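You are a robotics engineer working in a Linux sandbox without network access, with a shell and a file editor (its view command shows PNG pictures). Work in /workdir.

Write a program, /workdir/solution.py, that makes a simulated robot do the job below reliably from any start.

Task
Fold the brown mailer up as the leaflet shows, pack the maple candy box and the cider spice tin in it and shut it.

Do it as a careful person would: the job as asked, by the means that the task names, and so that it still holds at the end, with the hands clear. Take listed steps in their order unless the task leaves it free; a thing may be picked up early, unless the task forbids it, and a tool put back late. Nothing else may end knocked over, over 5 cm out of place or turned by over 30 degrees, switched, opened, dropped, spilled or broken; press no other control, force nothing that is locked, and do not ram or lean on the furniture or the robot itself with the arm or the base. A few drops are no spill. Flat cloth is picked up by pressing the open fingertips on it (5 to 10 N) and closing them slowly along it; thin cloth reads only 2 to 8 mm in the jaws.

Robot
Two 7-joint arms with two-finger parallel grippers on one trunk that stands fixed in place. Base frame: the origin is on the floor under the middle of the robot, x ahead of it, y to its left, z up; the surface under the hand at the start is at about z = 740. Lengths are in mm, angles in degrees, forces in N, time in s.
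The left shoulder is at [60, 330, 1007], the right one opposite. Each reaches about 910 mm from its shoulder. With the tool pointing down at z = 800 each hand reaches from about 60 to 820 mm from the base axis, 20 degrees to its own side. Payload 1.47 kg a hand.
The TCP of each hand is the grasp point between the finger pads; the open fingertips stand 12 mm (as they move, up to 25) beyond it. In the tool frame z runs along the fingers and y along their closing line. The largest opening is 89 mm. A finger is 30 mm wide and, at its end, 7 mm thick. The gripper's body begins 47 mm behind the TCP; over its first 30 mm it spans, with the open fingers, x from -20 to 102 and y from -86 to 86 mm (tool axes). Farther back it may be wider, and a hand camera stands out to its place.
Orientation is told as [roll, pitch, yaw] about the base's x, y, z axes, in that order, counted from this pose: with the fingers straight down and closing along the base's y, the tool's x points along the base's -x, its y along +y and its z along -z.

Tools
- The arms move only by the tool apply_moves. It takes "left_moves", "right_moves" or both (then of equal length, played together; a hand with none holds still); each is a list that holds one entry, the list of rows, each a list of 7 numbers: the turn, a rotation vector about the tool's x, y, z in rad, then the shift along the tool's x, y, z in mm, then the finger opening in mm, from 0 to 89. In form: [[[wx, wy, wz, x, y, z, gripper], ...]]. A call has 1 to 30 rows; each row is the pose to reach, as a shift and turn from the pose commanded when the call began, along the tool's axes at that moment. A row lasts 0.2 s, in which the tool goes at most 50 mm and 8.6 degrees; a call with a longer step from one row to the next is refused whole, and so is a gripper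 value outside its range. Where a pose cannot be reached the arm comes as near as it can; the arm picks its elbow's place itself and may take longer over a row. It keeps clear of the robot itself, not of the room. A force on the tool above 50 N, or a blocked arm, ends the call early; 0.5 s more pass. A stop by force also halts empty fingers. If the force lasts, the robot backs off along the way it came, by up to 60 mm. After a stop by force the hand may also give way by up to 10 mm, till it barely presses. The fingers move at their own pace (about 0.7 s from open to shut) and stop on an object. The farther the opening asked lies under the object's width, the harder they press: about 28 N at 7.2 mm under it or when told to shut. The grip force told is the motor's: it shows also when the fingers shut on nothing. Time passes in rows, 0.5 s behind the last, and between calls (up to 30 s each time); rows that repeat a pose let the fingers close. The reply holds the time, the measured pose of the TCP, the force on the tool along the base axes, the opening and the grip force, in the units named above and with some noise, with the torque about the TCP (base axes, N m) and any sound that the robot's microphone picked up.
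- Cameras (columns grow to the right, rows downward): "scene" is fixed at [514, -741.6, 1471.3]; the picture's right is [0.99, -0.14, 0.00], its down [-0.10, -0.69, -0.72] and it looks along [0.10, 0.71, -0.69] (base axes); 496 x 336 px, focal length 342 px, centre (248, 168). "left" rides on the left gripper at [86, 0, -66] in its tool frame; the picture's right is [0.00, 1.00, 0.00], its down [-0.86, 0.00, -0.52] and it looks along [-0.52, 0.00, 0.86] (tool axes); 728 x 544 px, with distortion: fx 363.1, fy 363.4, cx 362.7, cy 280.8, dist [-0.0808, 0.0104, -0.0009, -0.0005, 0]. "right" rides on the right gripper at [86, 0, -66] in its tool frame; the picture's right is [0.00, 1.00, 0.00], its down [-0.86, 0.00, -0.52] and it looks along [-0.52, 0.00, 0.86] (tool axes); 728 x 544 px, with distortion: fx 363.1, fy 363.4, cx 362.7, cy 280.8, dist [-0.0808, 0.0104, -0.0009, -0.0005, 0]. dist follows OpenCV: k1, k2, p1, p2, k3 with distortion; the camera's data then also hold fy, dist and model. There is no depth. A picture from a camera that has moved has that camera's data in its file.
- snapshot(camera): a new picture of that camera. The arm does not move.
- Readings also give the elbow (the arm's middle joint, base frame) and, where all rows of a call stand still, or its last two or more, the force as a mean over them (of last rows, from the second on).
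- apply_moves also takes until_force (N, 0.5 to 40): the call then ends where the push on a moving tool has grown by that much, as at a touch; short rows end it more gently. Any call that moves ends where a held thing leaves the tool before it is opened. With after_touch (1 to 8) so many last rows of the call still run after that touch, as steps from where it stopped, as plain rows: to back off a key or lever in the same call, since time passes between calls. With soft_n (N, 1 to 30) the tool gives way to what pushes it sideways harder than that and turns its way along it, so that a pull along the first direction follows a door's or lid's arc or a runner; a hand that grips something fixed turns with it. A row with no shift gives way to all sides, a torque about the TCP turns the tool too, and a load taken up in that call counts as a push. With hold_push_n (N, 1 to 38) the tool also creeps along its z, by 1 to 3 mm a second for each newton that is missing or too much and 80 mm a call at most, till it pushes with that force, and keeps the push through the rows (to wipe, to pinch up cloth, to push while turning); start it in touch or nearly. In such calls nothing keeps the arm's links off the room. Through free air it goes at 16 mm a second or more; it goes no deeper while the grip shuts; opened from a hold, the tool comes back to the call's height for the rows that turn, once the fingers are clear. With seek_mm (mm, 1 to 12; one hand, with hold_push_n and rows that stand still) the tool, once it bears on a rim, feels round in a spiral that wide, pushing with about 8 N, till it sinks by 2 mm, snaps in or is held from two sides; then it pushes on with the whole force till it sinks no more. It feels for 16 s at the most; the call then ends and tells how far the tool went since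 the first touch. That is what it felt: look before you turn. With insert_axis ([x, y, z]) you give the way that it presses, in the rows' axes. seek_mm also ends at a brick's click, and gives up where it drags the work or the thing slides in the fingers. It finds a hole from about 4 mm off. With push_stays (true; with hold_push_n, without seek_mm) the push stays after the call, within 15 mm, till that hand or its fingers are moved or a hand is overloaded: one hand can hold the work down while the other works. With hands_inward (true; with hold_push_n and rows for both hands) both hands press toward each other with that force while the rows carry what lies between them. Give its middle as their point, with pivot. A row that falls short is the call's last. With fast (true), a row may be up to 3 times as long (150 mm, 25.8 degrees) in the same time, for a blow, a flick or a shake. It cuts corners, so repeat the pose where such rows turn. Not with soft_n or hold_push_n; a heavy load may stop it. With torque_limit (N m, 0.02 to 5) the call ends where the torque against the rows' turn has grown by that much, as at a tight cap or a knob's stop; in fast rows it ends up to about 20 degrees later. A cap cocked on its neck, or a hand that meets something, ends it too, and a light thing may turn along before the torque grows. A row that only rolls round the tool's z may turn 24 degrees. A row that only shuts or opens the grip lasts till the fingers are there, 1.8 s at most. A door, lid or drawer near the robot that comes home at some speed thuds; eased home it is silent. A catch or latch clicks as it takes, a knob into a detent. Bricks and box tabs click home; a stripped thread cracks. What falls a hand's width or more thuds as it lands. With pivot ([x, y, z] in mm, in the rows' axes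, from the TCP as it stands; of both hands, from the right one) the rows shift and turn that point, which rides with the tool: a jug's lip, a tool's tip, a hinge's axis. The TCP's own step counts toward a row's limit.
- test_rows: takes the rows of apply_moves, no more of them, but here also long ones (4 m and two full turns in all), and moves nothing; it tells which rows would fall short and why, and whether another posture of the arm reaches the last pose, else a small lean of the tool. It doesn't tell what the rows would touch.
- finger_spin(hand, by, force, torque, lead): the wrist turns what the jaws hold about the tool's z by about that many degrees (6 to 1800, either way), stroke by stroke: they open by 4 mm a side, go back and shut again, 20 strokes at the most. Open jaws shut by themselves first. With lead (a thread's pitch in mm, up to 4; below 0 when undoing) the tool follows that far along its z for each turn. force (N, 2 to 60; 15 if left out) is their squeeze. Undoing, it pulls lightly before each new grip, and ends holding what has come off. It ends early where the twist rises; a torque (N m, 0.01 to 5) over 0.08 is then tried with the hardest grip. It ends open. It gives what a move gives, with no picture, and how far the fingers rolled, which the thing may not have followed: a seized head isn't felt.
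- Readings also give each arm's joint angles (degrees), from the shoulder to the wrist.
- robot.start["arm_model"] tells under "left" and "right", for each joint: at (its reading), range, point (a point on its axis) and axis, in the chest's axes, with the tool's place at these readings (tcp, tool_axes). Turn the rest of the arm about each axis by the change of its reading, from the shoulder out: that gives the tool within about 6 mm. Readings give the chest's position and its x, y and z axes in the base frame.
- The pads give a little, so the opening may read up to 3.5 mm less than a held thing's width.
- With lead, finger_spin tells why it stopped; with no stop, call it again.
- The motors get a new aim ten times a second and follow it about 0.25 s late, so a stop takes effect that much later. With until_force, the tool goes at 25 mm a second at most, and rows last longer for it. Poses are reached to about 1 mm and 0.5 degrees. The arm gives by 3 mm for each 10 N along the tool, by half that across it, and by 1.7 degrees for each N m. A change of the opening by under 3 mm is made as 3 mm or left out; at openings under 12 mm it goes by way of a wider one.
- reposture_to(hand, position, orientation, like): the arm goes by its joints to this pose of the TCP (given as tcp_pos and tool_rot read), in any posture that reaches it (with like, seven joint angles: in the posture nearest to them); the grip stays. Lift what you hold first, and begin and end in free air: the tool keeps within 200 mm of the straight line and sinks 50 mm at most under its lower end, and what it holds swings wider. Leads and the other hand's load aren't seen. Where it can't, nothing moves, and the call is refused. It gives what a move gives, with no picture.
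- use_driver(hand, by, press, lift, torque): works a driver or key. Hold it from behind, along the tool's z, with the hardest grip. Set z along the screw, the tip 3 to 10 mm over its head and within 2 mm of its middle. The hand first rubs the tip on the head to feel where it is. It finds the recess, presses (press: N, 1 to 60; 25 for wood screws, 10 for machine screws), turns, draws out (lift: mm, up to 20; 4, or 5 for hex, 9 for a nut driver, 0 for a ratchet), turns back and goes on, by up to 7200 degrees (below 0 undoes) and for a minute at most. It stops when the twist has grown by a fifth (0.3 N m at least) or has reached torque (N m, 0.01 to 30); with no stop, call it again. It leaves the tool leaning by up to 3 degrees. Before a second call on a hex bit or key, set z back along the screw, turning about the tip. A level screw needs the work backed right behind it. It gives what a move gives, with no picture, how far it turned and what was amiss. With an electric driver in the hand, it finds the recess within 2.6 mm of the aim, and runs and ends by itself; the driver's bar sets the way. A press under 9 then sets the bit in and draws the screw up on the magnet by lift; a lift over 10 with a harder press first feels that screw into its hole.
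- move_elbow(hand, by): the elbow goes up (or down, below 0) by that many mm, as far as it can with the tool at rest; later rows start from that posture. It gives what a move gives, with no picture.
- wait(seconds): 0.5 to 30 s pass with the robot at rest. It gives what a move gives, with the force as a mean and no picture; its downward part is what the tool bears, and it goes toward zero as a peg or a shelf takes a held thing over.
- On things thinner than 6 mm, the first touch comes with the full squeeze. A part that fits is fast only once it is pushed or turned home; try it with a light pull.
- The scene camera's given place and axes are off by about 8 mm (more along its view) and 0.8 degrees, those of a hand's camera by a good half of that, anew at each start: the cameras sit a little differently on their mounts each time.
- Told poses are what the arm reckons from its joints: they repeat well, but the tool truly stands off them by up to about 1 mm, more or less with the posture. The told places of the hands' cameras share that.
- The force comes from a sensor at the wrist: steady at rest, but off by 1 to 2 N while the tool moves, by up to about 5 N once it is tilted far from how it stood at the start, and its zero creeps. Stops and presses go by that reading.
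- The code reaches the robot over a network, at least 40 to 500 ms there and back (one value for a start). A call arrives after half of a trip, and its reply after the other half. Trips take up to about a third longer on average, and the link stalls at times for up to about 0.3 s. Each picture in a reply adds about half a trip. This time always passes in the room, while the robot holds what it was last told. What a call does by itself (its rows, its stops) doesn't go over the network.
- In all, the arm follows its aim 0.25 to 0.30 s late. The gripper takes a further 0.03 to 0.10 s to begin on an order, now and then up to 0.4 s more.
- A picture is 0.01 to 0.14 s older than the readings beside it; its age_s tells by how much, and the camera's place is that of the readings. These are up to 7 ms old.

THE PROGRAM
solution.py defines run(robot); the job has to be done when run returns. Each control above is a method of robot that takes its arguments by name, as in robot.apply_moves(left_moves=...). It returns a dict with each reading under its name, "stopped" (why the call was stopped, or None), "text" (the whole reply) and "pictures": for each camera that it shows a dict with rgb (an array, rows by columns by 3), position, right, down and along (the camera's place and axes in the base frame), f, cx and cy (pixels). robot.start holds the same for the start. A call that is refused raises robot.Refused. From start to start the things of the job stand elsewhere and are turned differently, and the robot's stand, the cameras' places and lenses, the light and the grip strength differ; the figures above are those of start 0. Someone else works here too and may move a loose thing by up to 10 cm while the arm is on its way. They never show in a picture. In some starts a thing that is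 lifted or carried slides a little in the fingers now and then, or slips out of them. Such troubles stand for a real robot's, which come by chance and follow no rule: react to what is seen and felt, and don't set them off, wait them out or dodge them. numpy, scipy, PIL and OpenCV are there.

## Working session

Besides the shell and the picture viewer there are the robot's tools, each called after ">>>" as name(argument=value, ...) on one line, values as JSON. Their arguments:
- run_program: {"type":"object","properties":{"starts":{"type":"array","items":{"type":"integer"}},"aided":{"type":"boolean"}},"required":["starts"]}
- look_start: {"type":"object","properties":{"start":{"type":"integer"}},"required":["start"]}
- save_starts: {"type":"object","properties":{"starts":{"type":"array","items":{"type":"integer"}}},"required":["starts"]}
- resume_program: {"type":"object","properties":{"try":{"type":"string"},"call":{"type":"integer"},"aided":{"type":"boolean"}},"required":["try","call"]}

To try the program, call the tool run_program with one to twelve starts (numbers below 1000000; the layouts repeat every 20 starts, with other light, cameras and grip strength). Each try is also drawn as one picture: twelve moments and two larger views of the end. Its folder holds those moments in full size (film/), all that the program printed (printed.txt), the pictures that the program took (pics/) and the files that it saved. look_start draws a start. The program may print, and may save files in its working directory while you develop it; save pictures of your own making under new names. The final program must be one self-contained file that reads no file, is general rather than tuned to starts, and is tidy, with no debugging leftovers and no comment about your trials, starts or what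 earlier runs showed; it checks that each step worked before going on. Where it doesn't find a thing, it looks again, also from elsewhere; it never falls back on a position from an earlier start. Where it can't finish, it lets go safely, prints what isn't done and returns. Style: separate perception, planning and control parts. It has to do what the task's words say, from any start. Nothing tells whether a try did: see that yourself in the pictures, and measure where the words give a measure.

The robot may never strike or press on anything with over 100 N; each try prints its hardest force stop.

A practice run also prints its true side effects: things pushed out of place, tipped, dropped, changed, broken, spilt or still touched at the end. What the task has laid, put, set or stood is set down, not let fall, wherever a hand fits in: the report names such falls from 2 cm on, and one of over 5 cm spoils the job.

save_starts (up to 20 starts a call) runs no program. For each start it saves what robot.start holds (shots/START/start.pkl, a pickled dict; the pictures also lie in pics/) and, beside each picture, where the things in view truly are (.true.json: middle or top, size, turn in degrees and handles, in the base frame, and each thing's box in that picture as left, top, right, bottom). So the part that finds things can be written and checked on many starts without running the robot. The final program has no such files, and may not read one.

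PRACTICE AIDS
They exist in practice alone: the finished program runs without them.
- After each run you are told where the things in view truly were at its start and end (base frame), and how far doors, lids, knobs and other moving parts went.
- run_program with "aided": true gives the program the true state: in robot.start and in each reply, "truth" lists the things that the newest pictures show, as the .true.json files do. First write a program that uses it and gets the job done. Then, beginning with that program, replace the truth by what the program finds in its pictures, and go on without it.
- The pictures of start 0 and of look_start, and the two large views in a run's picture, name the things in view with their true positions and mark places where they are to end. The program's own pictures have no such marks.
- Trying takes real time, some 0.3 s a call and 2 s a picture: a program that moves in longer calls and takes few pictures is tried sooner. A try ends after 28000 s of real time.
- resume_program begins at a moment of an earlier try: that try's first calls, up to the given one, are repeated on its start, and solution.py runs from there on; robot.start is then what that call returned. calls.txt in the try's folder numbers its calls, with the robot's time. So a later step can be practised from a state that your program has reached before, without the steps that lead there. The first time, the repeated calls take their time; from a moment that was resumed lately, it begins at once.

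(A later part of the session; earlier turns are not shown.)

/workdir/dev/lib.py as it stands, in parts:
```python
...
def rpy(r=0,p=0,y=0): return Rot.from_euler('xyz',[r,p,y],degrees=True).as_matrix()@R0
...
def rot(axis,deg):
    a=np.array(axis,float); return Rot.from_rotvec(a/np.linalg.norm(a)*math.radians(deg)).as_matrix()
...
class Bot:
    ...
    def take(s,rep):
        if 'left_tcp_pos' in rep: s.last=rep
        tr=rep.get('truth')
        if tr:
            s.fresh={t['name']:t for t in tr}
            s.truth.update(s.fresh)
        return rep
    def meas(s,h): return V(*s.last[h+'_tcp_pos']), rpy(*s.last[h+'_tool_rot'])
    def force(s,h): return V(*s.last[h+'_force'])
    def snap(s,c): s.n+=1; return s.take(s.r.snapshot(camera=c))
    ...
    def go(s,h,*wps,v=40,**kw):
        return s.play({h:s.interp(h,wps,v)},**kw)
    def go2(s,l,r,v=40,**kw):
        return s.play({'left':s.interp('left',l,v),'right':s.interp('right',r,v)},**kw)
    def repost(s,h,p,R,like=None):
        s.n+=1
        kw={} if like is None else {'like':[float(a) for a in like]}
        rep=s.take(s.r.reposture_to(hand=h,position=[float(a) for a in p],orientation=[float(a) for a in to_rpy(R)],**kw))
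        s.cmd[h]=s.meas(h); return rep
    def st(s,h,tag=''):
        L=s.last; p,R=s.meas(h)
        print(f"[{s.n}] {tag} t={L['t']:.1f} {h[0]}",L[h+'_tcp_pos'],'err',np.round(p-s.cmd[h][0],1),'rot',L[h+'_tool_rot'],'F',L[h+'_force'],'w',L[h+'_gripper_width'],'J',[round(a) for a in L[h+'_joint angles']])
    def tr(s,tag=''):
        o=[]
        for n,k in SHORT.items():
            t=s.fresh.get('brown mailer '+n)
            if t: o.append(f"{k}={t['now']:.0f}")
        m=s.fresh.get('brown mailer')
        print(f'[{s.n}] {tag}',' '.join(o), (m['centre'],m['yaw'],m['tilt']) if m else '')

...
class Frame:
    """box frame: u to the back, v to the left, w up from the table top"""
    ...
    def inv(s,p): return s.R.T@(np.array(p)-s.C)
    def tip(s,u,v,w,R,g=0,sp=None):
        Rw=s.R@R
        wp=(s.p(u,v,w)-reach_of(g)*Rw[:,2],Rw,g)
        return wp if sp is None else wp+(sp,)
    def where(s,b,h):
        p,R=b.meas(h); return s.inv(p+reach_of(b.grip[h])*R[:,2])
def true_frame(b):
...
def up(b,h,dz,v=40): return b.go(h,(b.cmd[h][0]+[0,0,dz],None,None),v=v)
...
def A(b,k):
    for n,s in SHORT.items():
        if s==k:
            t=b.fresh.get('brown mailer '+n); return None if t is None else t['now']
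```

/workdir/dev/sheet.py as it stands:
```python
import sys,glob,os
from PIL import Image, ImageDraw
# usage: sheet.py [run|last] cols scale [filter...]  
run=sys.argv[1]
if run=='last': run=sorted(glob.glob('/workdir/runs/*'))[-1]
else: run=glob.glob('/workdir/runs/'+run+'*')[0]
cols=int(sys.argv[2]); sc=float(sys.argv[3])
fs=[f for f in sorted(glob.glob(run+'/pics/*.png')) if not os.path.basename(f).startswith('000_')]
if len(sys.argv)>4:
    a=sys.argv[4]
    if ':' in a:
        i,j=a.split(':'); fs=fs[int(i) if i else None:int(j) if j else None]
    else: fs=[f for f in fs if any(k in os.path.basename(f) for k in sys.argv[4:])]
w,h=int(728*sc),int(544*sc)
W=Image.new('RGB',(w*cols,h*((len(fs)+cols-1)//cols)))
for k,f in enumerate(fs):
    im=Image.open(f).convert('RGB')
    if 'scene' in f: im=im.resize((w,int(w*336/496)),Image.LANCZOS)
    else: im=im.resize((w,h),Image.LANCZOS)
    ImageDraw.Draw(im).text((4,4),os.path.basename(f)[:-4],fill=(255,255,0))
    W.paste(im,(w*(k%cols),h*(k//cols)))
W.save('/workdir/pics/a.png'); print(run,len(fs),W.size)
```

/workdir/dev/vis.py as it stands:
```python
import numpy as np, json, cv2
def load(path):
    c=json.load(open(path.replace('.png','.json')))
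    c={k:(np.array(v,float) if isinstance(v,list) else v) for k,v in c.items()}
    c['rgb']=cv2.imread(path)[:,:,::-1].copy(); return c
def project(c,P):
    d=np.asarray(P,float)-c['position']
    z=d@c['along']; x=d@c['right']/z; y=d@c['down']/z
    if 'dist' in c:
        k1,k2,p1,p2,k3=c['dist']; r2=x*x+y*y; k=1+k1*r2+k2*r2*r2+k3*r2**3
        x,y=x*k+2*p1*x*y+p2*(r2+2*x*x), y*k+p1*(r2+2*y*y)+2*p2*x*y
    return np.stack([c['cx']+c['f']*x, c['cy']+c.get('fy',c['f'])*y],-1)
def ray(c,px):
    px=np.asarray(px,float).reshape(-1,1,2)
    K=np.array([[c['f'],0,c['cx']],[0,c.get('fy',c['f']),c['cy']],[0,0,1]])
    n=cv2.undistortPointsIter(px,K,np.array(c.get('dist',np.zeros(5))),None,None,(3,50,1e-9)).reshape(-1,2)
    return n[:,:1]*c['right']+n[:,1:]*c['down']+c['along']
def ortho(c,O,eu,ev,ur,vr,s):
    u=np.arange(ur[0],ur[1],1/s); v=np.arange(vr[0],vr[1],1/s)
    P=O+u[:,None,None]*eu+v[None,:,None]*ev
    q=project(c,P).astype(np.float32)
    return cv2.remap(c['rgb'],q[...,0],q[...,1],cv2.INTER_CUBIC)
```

```bash
cd /workdir; cat >> dev/lib.py <<'EOF'
def hold(b,h,N,rows=3):
    r=b.go(h,*[(None,None,None)]*rows,hold_push_n=N,push_stays=True)
    b.cmd[h]=b.meas(h); return r
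def rep2(b,F,tag=''):
    m=b.fresh.get('brown mailer',{})
    print(f"[{b.n}] {tag}",*[f"{h[0]}{F.where(b,h)} F{F.R.T@b.force(h)}" for h in ('left','right')],m.get('centre'),m.get('yaw'),m.get('tilt'))
EOF
cat > solution.py <<'EOF'
import sys
sys.path.insert(0,'/workdir/dev')
from lib import *
def lift(b,F,RP,g,ustart,v,N,amax=60):
    b.go('right',F.tip(ustart,v,10,RP,g))
    b.go('right',F.tip(ustart,v,-5,RP,g,3),until_force=2); rep2(b,F)
    w0=F.where(b,'right')[2]+0.5
    u=ustart+7
    for i in range(8):
        b.go('right',F.tip(u,v,w0,RP,g)); 
        f=-(F.R.T@b.force('right'))[0]
        if f>0.5: rep2(b,F,round(u,1))
        if f>N-1: break
        u+=float(np.clip((N-f)*0.3,0.7,2))
    R=59;pre=0
    for a in [2,4,7,10,15,20,25,30,35,40,50,60]:
        if a>amax: break
        r=math.radians(a)
        b.go('right',F.tip(u+pre+R*(1-math.cos(r)),v,w0+R*math.sin(r),RP,g,2)); rep2(b,F,(a,round(pre,1),A(b,'FW')))
        f=-(F.R.T@b.force('right'))[0]
        if f<0.5: return False
        pre+=float(np.clip((N*math.cos(r)**2-f)*0.25,-1.5,1.2))
    return True
def run(robot):
    b=Bot(robot); F=true_frame(b)
    RH=rpy(0,0,270)
    RP=rpy(0,0,0)
    b.go2([F.tip(0,70,200,rpy(0,0,135),89),F.tip(0,70,150,RH,89),F.tip(0,70,15,RH,89)],[F.tip(-140,-40,150,RP),F.tip(-140,-40,10,RP)])
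    b.go('left',F.tip(0,70,-5,RH,89,3),until_force=5)
    hold(b,'left',25); rep2(b,F); b.tr()
    lift(b,F,RP,0,-138,-40,6)
    b.snap('right'); b.tr(); b.snap('scene')
EOF
```

```text
(no output)
```

>>> run_program(starts=[0], aided=true)

```text
start 0: the program ran to its end; ended at 25 s after 19 calls; force stops 0; side effects: gift box is still touched; picture: runs/009_start0/film.png
truly, at the start (base frame, mm): brown mailer middle [600.0, -109.0, 741.0], turned -91.0 degrees; maple candy box middle [568.0, 284.0, 748.0], turned -34.0 degrees; brown mailer inside top [604.0, -109.0, 743.0], turned -91.0 degrees; cider spice tin middle [582.0, -384.0, 748.0], turned -41.0 degrees; brown mailer right front ear middle [516.0, -226.0, 741.0], turned to -0.0 degrees (shut 90.0, open 0.0); brown mailer right inner wall middle [597.0, -302.0, 741.0], turned to 0.0 degrees (shut 90.0, open 0.0); brown mailer right wall top middle [597.0, -270.0, 741.0], turned to 0.0 degrees (shut 90.0, open 0.0); brown mailer right outer wall middle [598.0, -237.0, 741.0], turned to -0.0 degrees (shut 90.0, open 0.0); brown mailer front wall middle [517.0, -108.0, 741.0], turned to 0.0 degrees (shut 90.0, open 0.0); brown mailer right back ear middle [680.0, -229.0, 741.0], turned to 0.0 degrees (shut 90.0, open 0.0); brown mailer back wall middle [684.0, -111.0, 741.0], turned to -0.0 degrees (shut 90.0, open 0.0); brown mailer left front ear middle [520.0, 11.0, 741.0], turned to -0.0 degrees (shut 90.0, open 0.0); brown mailer right lid wing middle [764.0, -221.0, 741.0], turned to 0.0 degrees (shut 90.0, open 0.0); brown mailer left inner wall middle [604.0, 84.0, 741.0], turned to 0.0 degrees (shut 90.0, open 0.0); brown mailer left wall top middle [603.0, 52.0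, 741.0], turned to 0.0 degrees (shut 90.0, open 0.0); brown mailer left outer wall middle [603.0, 19.0, 741.0], turned to -0.0 degrees (shut 90.0, open 0.0)
truly, at the end (base frame, mm): brown mailer middle [603.0, -110.0, 741.0], turned -91.0 degrees; maple candy box middle [568.0, 284.0, 748.0], turned -34.0 degrees; brown mailer inside top [607.0, -110.0, 743.0], turned -91.0 degrees; cider spice tin middle [582.0, -384.0, 748.0], turned -41.0 degrees; brown mailer left outer wall middle [605.0, 18.0, 742.0], turned to 0.0 degrees (shut 90.0, open 0.0); brown mailer front wall middle [520.0, -109.0, 742.0], turned to 0.8 degrees (shut 90.0, open 0.0); brown mailer left wall top middle [605.0, 51.0, 742.0], turned to -0.0 degrees (shut 90.0, open 0.0); brown mailer left back ear middle [687.0, 7.0, 742.0], turned to 0.0 degrees (shut 90.0, open 0.0); brown mailer right front ear middle [519.0, -228.0, 742.0], turned to 0.0 degrees (shut 90.0, open 0.0); brown mailer left front ear middle [522.0, 10.0, 742.0], turned to 0.0 degrees (shut 90.0, open 0.0); brown mailer back wall middle [687.0, -111.0, 742.0], turned to -0.0 degrees (shut 90.0, open 0.0); brown mailer left inner wall middle [606.0, 83.0, 742.0], turned to -0.0 degrees (shut 90.0, open 0.0); brown mailer right outer wall middle [601.0, -238.0, 742.0], turned to 0.0 degrees (shut 90.0, open 0.0); brown mailer left lid wing middle [770.0, -4.0, 742.0], turned to 0.0 degrees (shut 90.0, open 0.0); brown mailer right wall top middle [601.0, -271.0, 742.0], turned to -0.0 degrees (shut 90.0, open 0.0); brown mailer lid middle [768.0, -113.0, 742.0], turned to -0.0 degrees (shut 90.0, open 0.0)
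truly, parts that move: brown mailer right front ear turns from 90 (shut) to 0 (open) degrees: -0 at the start, -0 to -0 on the way, 0 at the end; brown mailer right inner wall turns from 90 (shut) to 0 (open) degrees: 0 at the start, 0 to 0 on the way, 0 at the end; brown mailer right wall top turns from 90 (shut) to 0 (open) degrees: 0 at the start, 0 to 0 on the way, -0 at the end; brown mailer right outer wall turns from 90 (shut) to 0 (open) degrees: -0 at the start, -0 to -0 on the way, 0 at the end; brown mailer front wall turns from 90 (shut) to 0 (open) degrees: 0 at the start, 0 to 4.9 on the way, 0.8 at the end; brown mailer right back ear turns from 90 (shut) to 0 (open) degrees: 0 at the start, 0 to 0 on the way, 0 at the end; brown mailer back wall turns from 90 (shut) to 0 (open) degrees: -0 at the start, -0 to -0 on the way, -0 at the end; brown mailer left front ear turns from 90 (shut) to 0 (open) degrees: -0 at the start, -0 to -0 on the way, 0 at the end
frame [ 600. -109.] -1.1
  NOTE 3 ['stopped in row 7 (left hand): touch']
[4]  l[ 2.  69.7  3.8] F[-6.6  3.6 21.6] r[-141.1  -40.1   10.6] F[-0.   0.1  0. ] [601.0, -110.0, 741.0] -91.0 0
[4]  FW=0 BW=0 LFE=0 RFE=0 LBE=0 LO=0 LT=-0 LI=-0 RO=0 RT=0 LID=0 LW=0 ([601.0, -110.0, 741.0], -91.0, 0)
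  NOTE 6 ['stopped in row 5 (right hand): touch']
[6]  l[ 2.5 69.6  3.6] F[-6.   3.3 24. ] r[-139.   -39.9    1. ] F[-0.1 -0.   0. ] [601.0, -110.0, 741.0] -91.0 0
[10] -125.6 l[ 2.5 69.2  3.6] F[-5.7  3.2 23.9] r[-126.5  -40.3    1.1] F[-1.6 -0.   0.7] [601.0, -110.0, 741.0] -91.0 0
[11] -124.3 l[ 2.6 69.2  3.6] F[-5.5  3.1 23.9] r[-126.3  -40.5    1.2] F[-3.7 -1.   1. ] [601.0, -110.0, 741.0] -91.0 0
[12] -123.6 l[ 2.8 69.2  3.6] F[-5.1  3.  23.4] r[-125.7  -40.7    1.3] F[-4.4 -0.8  1.3] [602.0, -110.0, 741.0] -91.0 0
[13] -122.9 l[ 2.8 69.2  3.6] F[-5.   2.8 23.2] r[-125.5  -40.8    1.3] F[-5.7 -0.9  2.3] [602.0, -110.0, 741.0] -91.0 0
[14] (2, 0, 0.8) l[ 3.  69.2  3.6] F[-4.9  3.  23.4] r[-125.   -40.8    1.8] F[-3.8 -0.5 -0.7] [602.0, -110.0, 741.0] -91.0 0
[15] (4, 0.6, 2.4) l[ 3.  69.1  3.6] F[-4.8  2.6 23.5] r[-125.   -40.8    3.6] F[-3.8 -0.4 -1.1] [603.0, -110.0, 741.0] -91.0 0
[16] (7, 1.1, 4.9) l[ 3.3 69.1  3.7] F[-4.9  2.6 23.4] r[-124.7  -40.7    7.1] F[-3.9 -0.3 -1. ] [603.0, -110.0, 741.0] -91.0 0
[17] (10, 1.6, 0.8) l[ 3.3 69.1  3.7] F[-5.3  3.  24.8] r[-120.1  -40.2   11.9] F[-0.1 -0.  -0.1] [603.0, -110.0, 741.0] -91.0 0
[18]  FW=1 BW=-0 LFE=0 RFE=0 LBE=0 LO=0 LT=-0 LI=-0 RO=0 RT=-0 LID=-0 LW=0 ([603.0, -110.0, 741.0], -91.0, 0)
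```

```bash
cd /workdir; cat > solution.py <<'EOF'
import sys
sys.path.insert(0,'/workdir/dev')
from lib import *
def lift(b,F,RP,g,off,v,pre,amax=20,name=''):
    # off: how far the pushing face lies ahead of the tip's middle
    m=b.fresh['brown mailer']['centre']; du=F.inv(m)[0]
    e=-113+du-off
    b.go('right',F.tip(e-6,v,30,RP,g),F.tip(e-6,v,12,RP,g))
    b.go('right',F.tip(e-6,v,-5,RP,g,3),until_force=2)
    w0=F.where(b,'right')[2]
    b.go('right',F.tip(e+pre,v,w0,RP,g,2)); rep2(b,F,(name,round(w0,1)))
    R=59
    wp=[F.tip(e+pre+R*(1-math.cos(r)),v,w0+R*math.sin(r),RP,g) for r in np.radians(np.arange(4,amax+1,4))]
    b.go('right',*wp); rep2(b,F,A(b,'FW'))
    b.take(b.r.wait(seconds=3)); rep2(b,F,A(b,'FW'))
    b.go('right',F.tip(e-15,v,30,RP,g)); print('   free',A(b,'FW'))
    b.go('right',F.tip(-100-off*(g>0)*0.0,v,50,RP if g==0 else rpy(0,0,-90),0))
    b.go('right',F.tip(-100,v,0,RP if g==0 else rpy(0,0,-90),0,10),until_force=4)
    up(b,'right',30); print('   flat',A(b,'FW'))
def run(robot):
    b=Bot(robot); F=true_frame(b)
    RH=rpy(0,0,270)
    RP=rpy(0,0,0)
    b.go2([F.tip(0,75,200,rpy(0,0,135),89),F.tip(0,75,150,RH,89),F.tip(0,75,15,RH,89)],[F.tip(-140,-40,150,RP),F.tip(-140,-40,30,RP)])
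    b.go('left',F.tip(0,75,-5,RH,89,3),until_force=5)
    hold(b,'left',30); rep2(b,F)
    lift(b,F,rpy(0,0,0),0,15,-40,5,name='narrow')
    b.go('right',F.tip(-140,-70,40,rpy(0,0,-90)))
    lift(b,F,rpy(0,0,-90),0,7,-70,5,name='wide')
    lift(b,F,rot(Y,-4)@rpy(0,0,-90),30,-15,-70,5,name='pad-tilt4')
EOF
```

```text
(no output)
```

>>> run_program(starts=[0], aided=true)

```text
start 0: the program ran to its end; ended at 63 s after 32 calls; force stops 0; side effects: gift box is still touched; picture: runs/010_start0/film.png
truly, at the start (base frame, mm): brown mailer middle [600.0, -109.0, 741.0], turned -91.0 degrees; maple candy box middle [568.0, 284.0, 748.0], turned -34.0 degrees; brown mailer inside top [604.0, -109.0, 743.0], turned -91.0 degrees; cider spice tin middle [582.0, -384.0, 748.0], turned -41.0 degrees; brown mailer right front ear middle [516.0, -226.0, 741.0], turned to -0.0 degrees (shut 90.0, open 0.0); brown mailer right inner wall middle [597.0, -302.0, 741.0], turned to 0.0 degrees (shut 90.0, open 0.0); brown mailer right wall top middle [597.0, -270.0, 741.0], turned to 0.0 degrees (shut 90.0, open 0.0); brown mailer right outer wall middle [598.0, -237.0, 741.0], turned to -0.0 degrees (shut 90.0, open 0.0); brown mailer front wall middle [517.0, -108.0, 741.0], turned to 0.0 degrees (shut 90.0, open 0.0); brown mailer right back ear middle [680.0, -229.0, 741.0], turned to 0.0 degrees (shut 90.0, open 0.0); brown mailer back wall middle [684.0, -111.0, 741.0], turned to -0.0 degrees (shut 90.0, open 0.0); brown mailer left front ear middle [520.0, 11.0, 741.0], turned to -0.0 degrees (shut 90.0, open 0.0); brown mailer right lid wing middle [764.0, -221.0, 741.0], turned to 0.0 degrees (shut 90.0, open 0.0); brown mailer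 left inner wall middle [604.0, 84.0, 741.0], turned to 0.0 degrees (shut 90.0, open 0.0); brown mailer left wall top middle [603.0, 52.0, 741.0], turned to 0.0 degrees (shut 90.0, open 0.0); brown mailer left outer wall middle [603.0, 19.0, 741.0], turned to -0.0 degrees (shut 90.0, open 0.0)
truly, at the end (base frame, mm): brown mailer middle [605.0, -111.0, 741.0], turned -91.0 degrees; maple candy box middle [568.0, 284.0, 748.0], turned -34.0 degrees; brown mailer inside top [609.0, -111.0, 743.0], turned -91.0 degrees; cider spice tin middle [582.0, -384.0, 748.0], turned -41.0 degrees; brown mailer left outer wall middle [606.0, 17.0, 742.0], turned to 0.0 degrees (shut 90.0, open 0.0); brown mailer right front ear middle [521.0, -228.0, 742.0], turned to 0.0 degrees (shut 90.0, open 0.0); brown mailer left wall top middle [607.0, 50.0, 742.0], turned to -0.0 degrees (shut 90.0, open 0.0); brown mailer front wall middle [521.0, -110.0, 741.0], turned to 0.0 degrees (shut 90.0, open 0.0); brown mailer left back ear middle [688.0, 7.0, 742.0], turned to 0.0 degrees (shut 90.0, open 0.0); brown mailer left front ear middle [524.0, 9.0, 742.0], turned to 0.0 degrees (shut 90.0, open 0.0); brown mailer back wall middle [688.0, -112.0, 742.0], turned to -0.0 degrees (shut 90.0, open 0.0); brown mailer left inner wall middle [607.0, 82.0, 742.0], turned to -0.0 degrees (shut 90.0, open 0.0); brown mailer right outer wall middle [603.0, -239.0, 742.0], turned to 0.0 degrees (shut 90.0, open 0.0); brown mailer right wall top middle [603.0, -272.0, 742.0], turned to -0.0 degrees (shut 90.0, open 0.0); brown mailer left lid wing middle [772.0, -4.0, 742.0], turned to 0.0 degrees (shut 90.0, open 0.0); brown mailer right inner wall middle [602.0, -304.0, 742.0], turned to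 -0.0 degrees (shut 90.0, open 0.0)
truly, parts that move: brown mailer right front ear turns from 90 (shut) to 0 (open) degrees: -0 at the start, -0 to -0 on the way, 0 at the end; brown mailer right inner wall turns from 90 (shut) to 0 (open) degrees: 0 at the start, 0 to 0 on the way, -0 at the end; brown mailer right wall top turns from 90 (shut) to 0 (open) degrees: 0 at the start, 0 to 0 on the way, -0 at the end; brown mailer right outer wall turns from 90 (shut) to 0 (open) degrees: -0 at the start, -0 to -0 on the way, 0 at the end; brown mailer front wall turns from 90 (shut) to 0 (open) degrees: 0 at the start, 0 to 0.8 on the way, 0 at the end; brown mailer right back ear turns from 90 (shut) to 0 (open) degrees: 0 at the start, 0 to 0 on the way, 0 at the end; brown mailer back wall turns from 90 (shut) to 0 (open) degrees: -0 at the start, -0 to -0 on the way, -0 at the end; brown mailer left front ear turns from 90 (shut) to 0 (open) degrees: -0 at the start, -0 to -0 on the way, 0 at the end
frame [ 600. -109.] -1.1
  NOTE 3 ['stopped in row 6 (left hand): touch']
[4]  l[ 2.1 74.7  4. ] F[-6.8  3.5 23.3] r[-141.4  -40.1   29.8] F[-0.1 -0.   0. ] [601.0, -110.0, 741.0] -91.0 0
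  NOTE 6 ['stopped in row 6 (right hand): touch']
[7] ('narrow', np.float64(1.0)) l[ 3.2 74.4  3.8] F[-6.9  3.9 28.8] r[-125.4  -40.1    0.9] F[-6.4 -0.6  5.1] [602.0, -110.0, 741.0] -91.0 0
[8] 0.8 l[ 3.9 74.2  3.8] F[-6.2  3.4 28.4] r[-118.4  -40.2   21.1] F[-0.   0.1  0. ] [603.0, -110.0, 741.0] -91.0 0
[8] 0.8 l[ 4.  74.1  3.8] F[-5.7  3.4 28.1] r[-118.6  -40.3   20.9] F[-0.1  0.2 -0.1] [603.0, -110.0, 741.0] -91.0 0
   free 0.8
  NOTE 11 ['stopped in row 5 (right hand): touch']
   flat 0.0
  NOTE 15 ['stopped in row 5 (right hand): touch']
[16] ('wide', np.float64(1.1)) l[ 4.3 73.8  3.8] F[-5.8  3.4 29.6] r[-112.4  -69.9    3.2] F[-4.2  0.6  6.9] [603.0, -110.0, 741.0] -91.0 0
[17] 0.0 l[ 4.4 73.8  3.8] F[-6.3  3.8 30.1] r[-107.5  -70.    21.5] F[-0.2  0.1  0. ] [603.0, -111.0, 741.0] -91.0 0
[17] 0.0 l[ 4.4 73.8  3.8] F[-6.   3.9 30. ] r[-107.8  -70.1   21.2] F[-0.1  0.1 -0.1] [603.0, -111.0, 741.0] -91.0 0
   free 0.0
  NOTE 20 ['stopped in row 5 (right hand): touch']
   flat 0.0
  NOTE 23 ['stopped in row 5 (right hand): touch']
[24] ('pad-tilt4', np.float64(3.3)) l[ 4.5 73.7  3.9] F[-6.   3.3 29.2] r[-93.  -70.7   2.7] F[-6.  -1.1  2.9] [604.0, -111.0, 741.0] -91.0 0
[25] 0.6 l[ 4.7 73.7  3.8] F[-5.6  3.7 29.6] r[-85.8 -70.1  23.4] F[-0.1  0.3 -0.1] [605.0, -111.0, 741.0] -91.0 0
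[25] 0.6 l[ 4.7 73.6  3.8] F[-5.6  3.5 29.7] r[-86.  -70.2  23.1] F[-0.   0.2  0. ] [605.0, -111.0, 741.0] -91.0 0
   free 0.6
  NOTE 28 ['stopped in row 5 (right hand): touch']
   flat 0.0
```

```bash
cd /workdir; cat > solution.py <<'EOF'
import sys
sys.path.insert(0,'/workdir/dev')
from lib import *
def lift(b,F,RP,g,off,v,pre,dw,amax=20,name=''):
    m=b.fresh['brown mailer']['centre']; du=F.inv(m)[0]
    e=-113+du-off
    b.go('right',F.tip(e-6,v,40,RP,g),F.tip(e-6,v,15,RP,g))
    b.go('right',F.tip(e-6,v,-5,RP,g,3),until_force=2)
    w0=F.where(b,'right')[2]+dw
    b.go('right',F.tip(e-3,v,w0,RP,g,2)); rep2(b,F,(name,round(w0,1)))
    b.go('right',F.tip(e+pre,v,w0,RP,g,2)); rep2(b,F)
    R=59
    for aa in ([2],[4],[8],[12,16,20]):
        wp=[F.tip(e+pre+R*(1-math.cos(r)),v,w0+R*math.sin(r),RP,g) for r in np.radians(aa)]
        b.go('right',*wp); rep2(b,F,A(b,'FW'))
    b.go('right',F.tip(e-15,v,30,RP,g)); print('   free',A(b,'FW'))
    if A(b,'FW')>1.5:
        b.go('right',F.tip(e-15,v,60,RP,g),F.tip(-100,v,60,rpy(0,0,-90),0))
        b.go('right',F.tip(-100,v,0,rpy(0,0,-90),0,10),until_force=4)
        up(b,'right',30); print('   flat',A(b,'FW'))
def run(robot):
    b=Bot(robot); F=true_frame(b)
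    RH=rpy(0,0,270)
    b.go2([F.tip(0,85,200,rpy(0,0,135),89),F.tip(0,85,150,RH,89),F.tip(0,85,15,RH,89)],[F.tip(-140,-80,150,rpy(0,0,-90),89),F.tip(-100,-80,50,rpy(0,0,-90),89)])
    b.go('left',F.tip(0,85,-5,RH,89,3),until_force=5)
    hold(b,'left',30,6); rep2(b,F)
    for t in (4,12):
        lift(b,F,rot(Y,-t)@rpy(0,0,-90),89,-44.5*math.cos(math.radians(t)),-80,5,0.5,name='pad%d'%t)
EOF
```

```text
(no output)
```

>>> run_program(starts=[0], aided=true)

```text
start 0: the program ran to its end; ended at 37 s after 22 calls; force stops 0; side effects: gift box is still touched; gift box left side is still touched; picture: runs/011_start0/film.png
truly, at the start (base frame, mm): brown mailer middle [600.0, -109.0, 741.0], turned -91.0 degrees; maple candy box middle [568.0, 284.0, 748.0], turned -34.0 degrees; brown mailer inside top [604.0, -109.0, 743.0], turned -91.0 degrees; cider spice tin middle [582.0, -384.0, 748.0], turned -41.0 degrees; brown mailer right front ear middle [516.0, -226.0, 741.0], turned to -0.0 degrees (shut 90.0, open 0.0); brown mailer right inner wall middle [597.0, -302.0, 741.0], turned to 0.0 degrees (shut 90.0, open 0.0); brown mailer right wall top middle [597.0, -270.0, 741.0], turned to 0.0 degrees (shut 90.0, open 0.0); brown mailer right outer wall middle [598.0, -237.0, 741.0], turned to -0.0 degrees (shut 90.0, open 0.0); brown mailer front wall middle [517.0, -108.0, 741.0], turned to 0.0 degrees (shut 90.0, open 0.0); brown mailer right back ear middle [680.0, -229.0, 741.0], turned to 0.0 degrees (shut 90.0, open 0.0); brown mailer back wall middle [684.0, -111.0, 741.0], turned to -0.0 degrees (shut 90.0, open 0.0); brown mailer left front ear middle [520.0, 11.0, 741.0], turned to -0.0 degrees (shut 90.0, open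 0.0); brown mailer right lid wing middle [764.0, -221.0, 741.0], turned to 0.0 degrees (shut 90.0, open 0.0); brown mailer left inner wall middle [604.0, 84.0, 741.0], turned to 0.0 degrees (shut 90.0, open 0.0); brown mailer left wall top middle [603.0, 52.0, 741.0], turned to 0.0 degrees (shut 90.0, open 0.0); brown mailer left outer wall middle [603.0, 19.0, 741.0], turned to -0.0 degrees (shut 90.0, open 0.0)
truly, at the end (base frame, mm): brown mailer middle [605.0, -110.0, 741.0], turned -90.0 degrees; maple candy box middle [568.0, 284.0, 748.0], turned -34.0 degrees; brown mailer inside top [609.0, -110.0, 743.0], turned -90.0 degrees; cider spice tin middle [582.0, -384.0, 748.0], turned -41.0 degrees; brown mailer left outer wall middle [606.0, 18.0, 741.0], turned to 0.0 degrees (shut 90.0, open 0.0); brown mailer right front ear middle [522.0, -228.0, 742.0], turned to 0.0 degrees (shut 90.0, open 0.0); brown mailer left wall top middle [606.0, 50.0, 742.0], turned to 0.0 degrees (shut 90.0, open 0.0); brown mailer front wall middle [522.0, -110.0, 742.0], turned to 0.4 degrees (shut 90.0, open 0.0); brown mailer left back ear middle [688.0, 8.0, 742.0], turned to 0.1 degrees (shut 90.0, open 0.0); brown mailer left front ear middle [524.0, 9.0, 742.0], turned to 0.0 degrees (shut 90.0, open 0.0); brown mailer left inner wall middle [606.0, 83.0, 742.0], turned to -0.0 degrees (shut 90.0, open 0.0); brown mailer right outer wall middle [604.0, -238.0, 742.0], turned to -0.0 degrees (shut 90.0, open 0.0); brown mailer back wall middle [689.0, -111.0, 742.0], turned to 0.0 degrees (shut 90.0, open 0.0); brown mailer right wall top middle [604.0, -271.0, 742.0], turned to 0.0 degrees (shut 90.0, open 0.0); brown mailer right inner wall middle [604.0, -304.0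, 742.0], turned to 0.0 degrees (shut 90.0, open 0.0); brown mailer left lid wing middle [772.0, -3.0, 742.0], turned to 0.0 degrees (shut 90.0, open 0.0)
truly, parts that move: brown mailer right front ear turns from 90 (shut) to 0 (open) degrees: -0 at the start, -0 to -0 on the way, 0 at the end; brown mailer right inner wall turns from 90 (shut) to 0 (open) degrees: 0 at the start, 0 to 0 on the way, 0 at the end; brown mailer right wall top turns from 90 (shut) to 0 (open) degrees: 0 at the start, 0 to 0 on the way, 0 at the end; brown mailer right outer wall turns from 90 (shut) to 0 (open) degrees: -0 at the start, -0 to -0 on the way, -0 at the end; brown mailer front wall turns from 90 (shut) to 0 (open) degrees: 0 at the start, 0 to 6 on the way, 0.4 at the end; brown mailer right back ear turns from 90 (shut) to 0 (open) degrees: 0 at the start, 0 to 0 on the way, 0 at the end; brown mailer back wall turns from 90 (shut) to 0 (open) degrees: -0 at the start, -0 to -0 on the way, 0 at the end; brown mailer left front ear turns from 90 (shut) to 0 (open) degrees: -0 at the start, -0 to -0 on the way, 0 at the end
frame [ 600. -109.] -1.1
  NOTE 3 ['stopped in row 7 (left hand): touch']
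[4]  l[ 3.2 84.   3.8] F[-9.3  4.6 29.9] r[-100.9  -80.2   50.4] F[-0.   0.1 -0.1] [602.0, -110.0, 741.0] -91.0 0
  NOTE 6 ['stopped in row 6 (right hand): touch']
[7] ('pad4', np.float64(4.9)) l[ 3.6 83.9  3.7] F[-7.9  4.1 29.5] r[-69.7 -79.3   4.9] F[ 0.   0.  -0.1] [602.0, -110.0, 741.0] -91.0 0
[8]  l[ 4.4 83.6  3.7] F[-5.9  3.3 27.9] r[-64.1 -80.6   4.3] F[-5.7 -1.3  2.4] [603.0, -110.0, 741.0] -91.0 0
[9] 0.7 l[ 4.2 83.6  3.7] F[-5.4  3.  28.5] r[-63.8 -80.9   5.3] F[-4.2 -1.2 -0.5] [604.0, -110.0, 742.0] -91.0 0
[10] 2.3 l[ 4.2 83.6  3.7] F[-5.5  3.1 28.3] r[-63.5 -80.8   7. ] F[-3.9 -1.2 -0.8] [604.0, -110.0, 742.0] -91.0 0
[11] 0.6 l[ 4.3 83.5  3.7] F[-4.9  2.8 28.2] r[-61.3 -80.4  11.4] F[-0.1  0.1  0. ] [604.0, -110.0, 741.0] -91.0 0
[12] 0.6 l[ 4.3 83.5  3.7] F[-5.4  2.6 28.2] r[-57.4 -80.4  24.2] F[0.1 0.  0. ] [604.0, -110.0, 741.0] -91.0 0
   free 0.6
  NOTE 15 ['stopped in row 3 (right hand): touch']
[16] ('pad12', np.float64(12.0)) l[ 4.6 83.3  3.7] F[-6.6  3.3 29.9] r[-68.3 -79.4  11.9] F[-0.2  0.2 -0.1] [604.0, -110.0, 741.0] -91.0 0
[17]  l[ 4.8 83.4  3.6] F[-5.6  3.1 29.5] r[-62.8 -80.   11. ] F[-6.3 -1.1  2.7] [605.0, -110.0, 741.0] -90.0 0
[18] 0.6 l[ 4.8 83.3  3.6] F[-5.6  3.3 29.7] r[-62.7 -80.3  11.8] F[-4.4 -0.9 -0.8] [605.0, -110.0, 742.0] -90.0 0
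[19] 3.1 l[ 4.8 83.3  3.6] F[-5.7  3.5 30.1] r[-62.4 -80.3  14.4] F[-4.  -1.  -1.1] [605.0, -110.0, 742.0] -90.0 0
[20] 6.0 l[ 4.9 83.3  3.6] F[-5.4  2.9 29.3] r[-61.6 -80.4  18. ] F[-3.3 -0.4 -1.7] [605.0, -110.0, 742.0] -90.0 0
[21] 0.4 l[ 4.9 83.2  3.6] F[-5.5  2.9 29.8] r[-56.8 -80.2  31.6] F[-0.1 -0.   0. ] [605.0, -110.0, 741.0] -90.0 0
   free 0.4
```

```bash
cd /workdir
python3 - <<'EOF'
import sys,pickle; sys.path.insert(0,'dev')
from vis import *
out=[]
for i in range(20):
    d=pickle.load(open(f'shots/{i}/start.pkl','rb'))
    res=[]
    for h in ('left','right'):
        c=d[h]
        im=ortho(c,np.array([0,0,740.]),np.array([1.,0,0]),np.array([0,1.,0]),(300,1100),(-700,700),1).astype(float)
        g=(im[...,1]>im[...,0]+8)&(im[...,1]>40)
        g=cv2.morphologyEx(g.astype(np.uint8),cv2.MORPH_OPEN,np.ones((9,9)))
        y0=int(c['position'][1])+700
        ys=np.arange(max(0,y0-250),min(1400,y0+250),5)
        e=np.array([np.argmax(g[:,y]) for y in ys])+300
        ok=(e>300)&(e<520)
        if ok.sum()>10:
            k=np.abs(e-np.median(e[ok]))<12
            res.append(np.round(np.polyfit(ys[k]-700,e[k],1),3).tolist())
        if i in (0,3,10,13) and h=='right': out.append(im[:,:].astype(np.uint8))
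    print(i,res)
for o in out:
    for u in range(300,1100,100): cv2.line(o,(0,u-300),(1400,u-300),(255,255,0),1); cv2.putText(o,str(u),(0,u-300),0,0.8,(255,255,0))
cv2.imwrite('pics/a.png',cv2.resize(np.vstack([np.hstack(out[:2]),np.hstack(out[2:])]),None,fx=.5,fy=.5,interpolation=cv2.INTER_AREA)[:,:,::-1])
EOF
```

```text
Traceback (most recent call last):
  File "<stdin>", line 8, in <module>
KeyError: 'left'
```

View /workdir/pics/a.png

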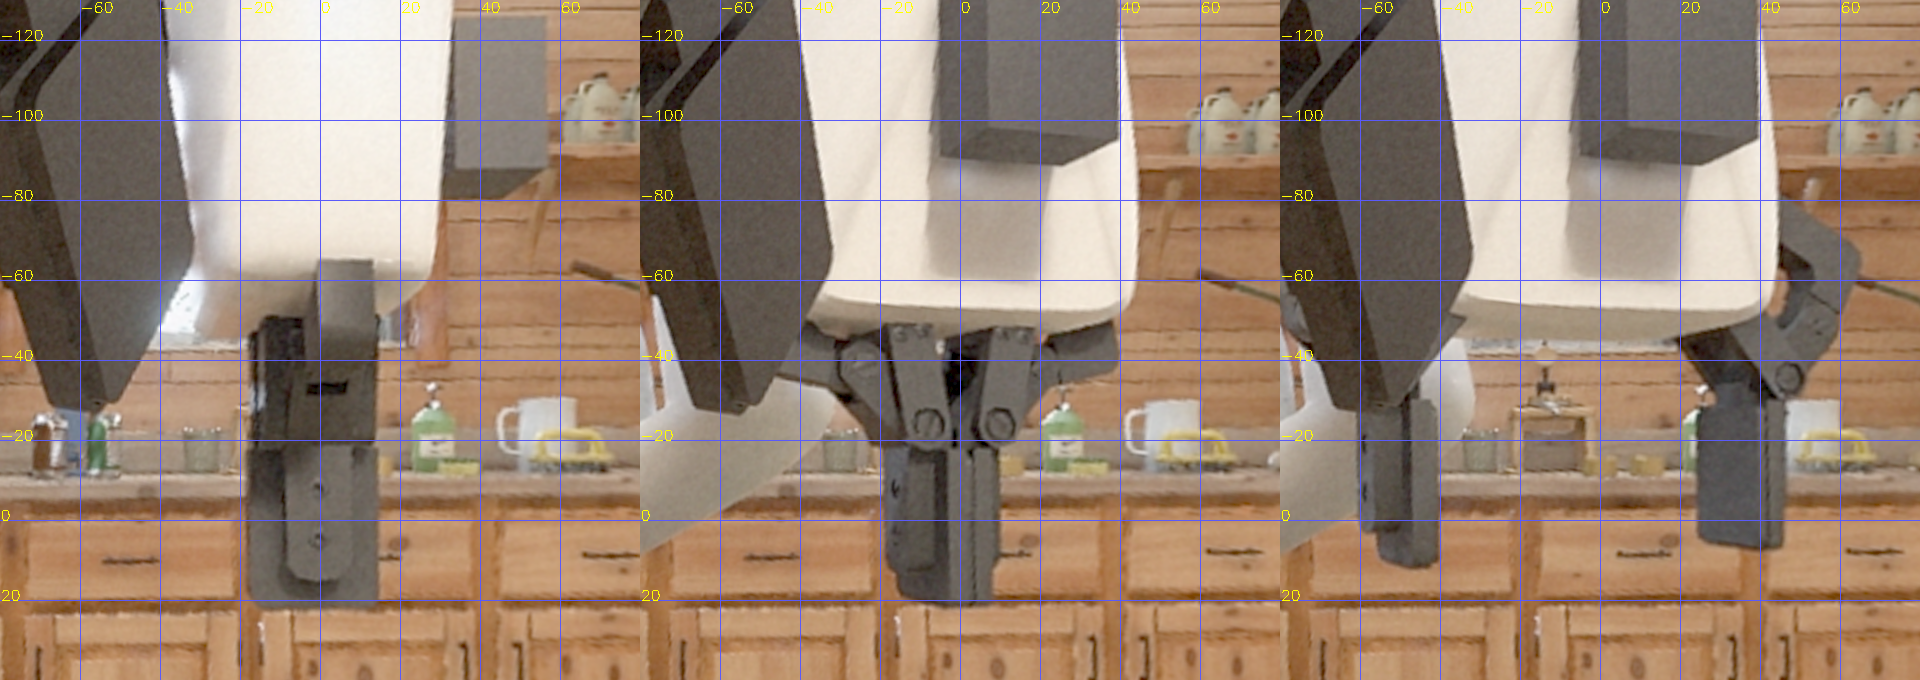

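```bash
cd /workdir; python3 - <<'EOF'
import sys,pickle; sys.path.insert(0,'dev')
from vis import *
out=[]
for i in range(20):
    d=pickle.load(open(f'shots/{i}/start.pkl','rb'))
    res=[]
    for h in ('left','right'):
        c=d['pictures'][h]
        im=ortho(c,np.array([0,0,740.]),np.array([1.,0,0]),np.array([0,1.,0]),(300,1100),(-700,700),1).astype(float)
        g=(im[...,1]>im[...,0]+8)&(im[...,1]>40)
        g=cv2.morphologyEx(g.astype(np.uint8),cv2.MORPH_OPEN,np.ones((9,9)))
        y0=int(c['position'][1])+700
        ys=np.arange(max(0,y0-250),min(1400,y0+250),5)
        e=np.array([np.argmax(g[:,y]) for y in ys])+300
        ok=(e>300)&(e<520)
        if ok.sum()>10:
            k=np.abs(e-np.median(e[ok]))<12
            res.append(np.round(np.polyfit(ys[k]-700,e[k],1),3).tolist())
        if i in (0,3,10,13) and h=='right': out.append(im[:,:].astype(np.uint8))
    print(i,res)
for o in out:
    for u in range(300,1100,100): cv2.line(o,(0,u-300),(1400,u-300),(255,255,0),1); cv2.putText(o,str(u),(0,u-300),0,0.8,(255,255,0))
cv2.imwrite('pics/a.png',cv2.resize(np.vstack([np.hstack(out[:2]),np.hstack(out[2:])]),None,fx=.45,fy=.45,interpolation=cv2.INTER_AREA)[:,:,::-1])
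EOF
```

```text
0 [[0.015, 448.725], [0.01, 450.729]]
1 [[0.009, 444.556], [0.008, 440.706]]
2 [[-0.003, 395.587], [-0.004, 391.686]]
3 [[0.002, 392.05], [-0.01, 399.362]]
4 [[0.008, 445.313], [-0.001, 443.912]]
5 [[0.005, 438.995], [0.005, 447.616]]
6 [[0.005, 443.11], [-0.013, 440.927]]
7 [[0.007, 395.973], [0.002, 435.075]]
8 [[-0.014, 474.388], [-0.002, 394.491]]
9 [[0.009, 447.663], [0.008, 453.041]]
10 [[0.005, 439.256], [-0.007, 444.21]]
11 [[-0.0, 394.04], [-0.004, 393.202]]
12 [[0.005, 394.451], [-0.003, 403.807]]
13 [[-0.002, 391.074], [-0.009, 400.41]]
14 [[-0.002, 449.496], [0.005, 457.081]]
15 [[-0.006, 440.765], [-0.011, 443.043]]
16 [[-0.001, 447.335], [-0.006, 445.877]]
17 [[0.007, 449.987], [-0.007, 440.839]]
18 [[0.001, 446.285], [-0.002, 440.483]]
19 [[0.007, 396.736], [-0.004, 389.755]]
```

View /workdir/pics/a.png

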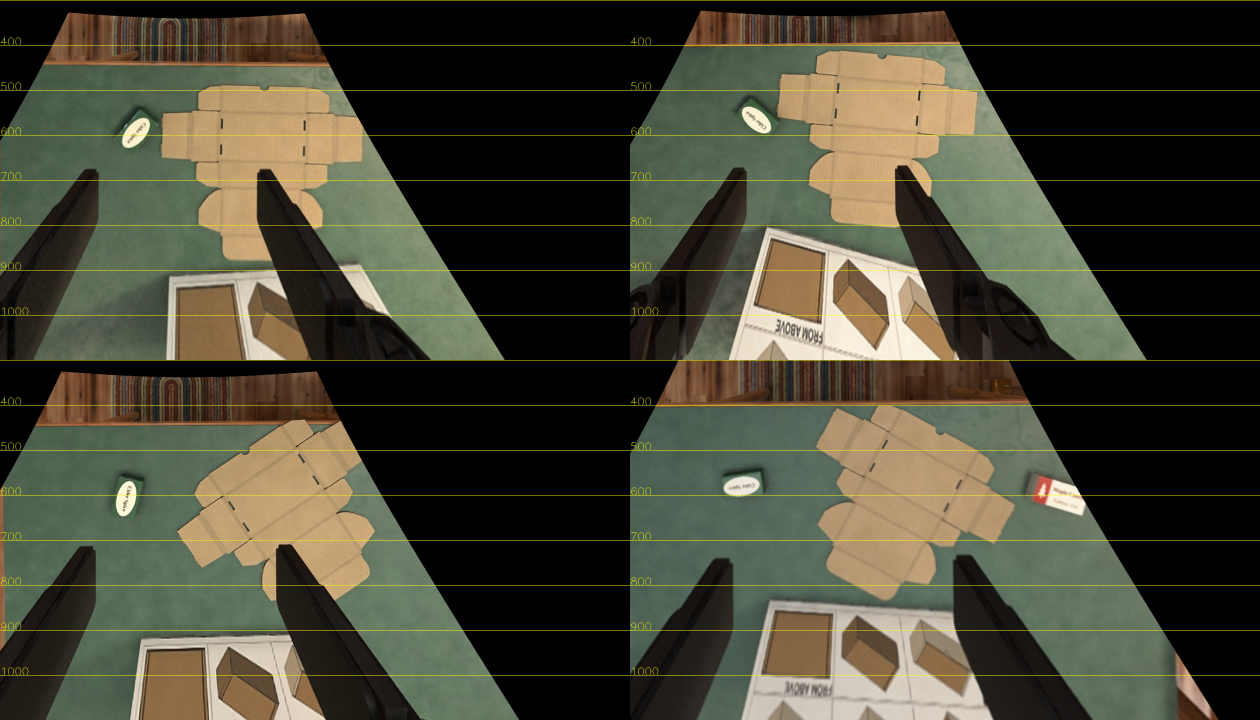

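```bash
cd /workdir; cat >> dev/lib.py <<'EOF'
def drag(b,h,F0,F1,uv,R,N=8):
    b.go(h,F0.tip(*uv,100,R,89),F0.tip(*uv,15,R,89))
    b.go(h,F0.tip(*uv,-5,R,89,3),until_force=3)
    w=F0.where(b,h)[2]
    b.go(h,(None,None,None),(None,None,None),hold_push_n=N); b.cmd[h]=b.meas(h)
    b.go(h,F1.tip(*uv,w,R,89,12),hold_push_n=N); b.cmd[h]=b.meas(h)
    up(b,h,30,v=10)
EOF
cat > solution.py <<'EOF'
import sys
sys.path.insert(0,'/workdir/dev')
from lib import *
def run(robot):
    b=Bot(robot); F0=true_frame(b)
    F1=Frame(440+65,-60,0)
    RH=rpy(0,0,180)
    b.go2([F0.tip(35,70,250,rpy(0,0,90),89),F0.tip(35,70,200,RH,89)],[([330,-250,900],rpy(0,-35,0),0)])
    drag(b,'left',F0,F1,(20,20),RH)
    F=true_frame(b)
    b.go('left',F.tip(35,45,30,RH,89),F.tip(35,45,15,RH,89))
    b.go('left',F.tip(35,45,-5,RH,89,3),until_force=3)
    hold(b,'left',20,5); rep2(b,F)
    RP=rpy(0,-35,0)
    def arc(a,rho=45):
        r=math.radians(a)
        return F.tip(-54-rho*math.cos(r)-12.3-1.5*math.sin(r),-45,1.5+rho*math.sin(r)-8.6-1.5*math.cos(r),RP,0)
    b.go('right',F.tip(-150,-45,60,RP),F.tip(-150,-45,-30,RP),arc(-30)); b.st('right')
    b.snap('right')
    cur=-30
    def to(a):
        nonlocal cur
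        b.go('right',*[arc(x) for x in np.linspace(cur,a,int(abs(a-cur)/6)+2)[1:]]); cur=a
        f=F.R.T@b.force('right')
        print(a,'FW',A(b,'FW'),'F',f,round(float(np.hypot(f[0],f[2])),1),b.fresh['brown mailer']['centre'],b.fresh['brown mailer']['tilt'])
    for a in (-15,-5,5,20,-20,40,60,10,75,90,60,30,100,110,60,120,130,100,60): to(a)
    b.take(robot.wait(seconds=20)); print('20s',A(b,'FW'))
    b.snap('scene')
EOF
```

```text
(no output)
```

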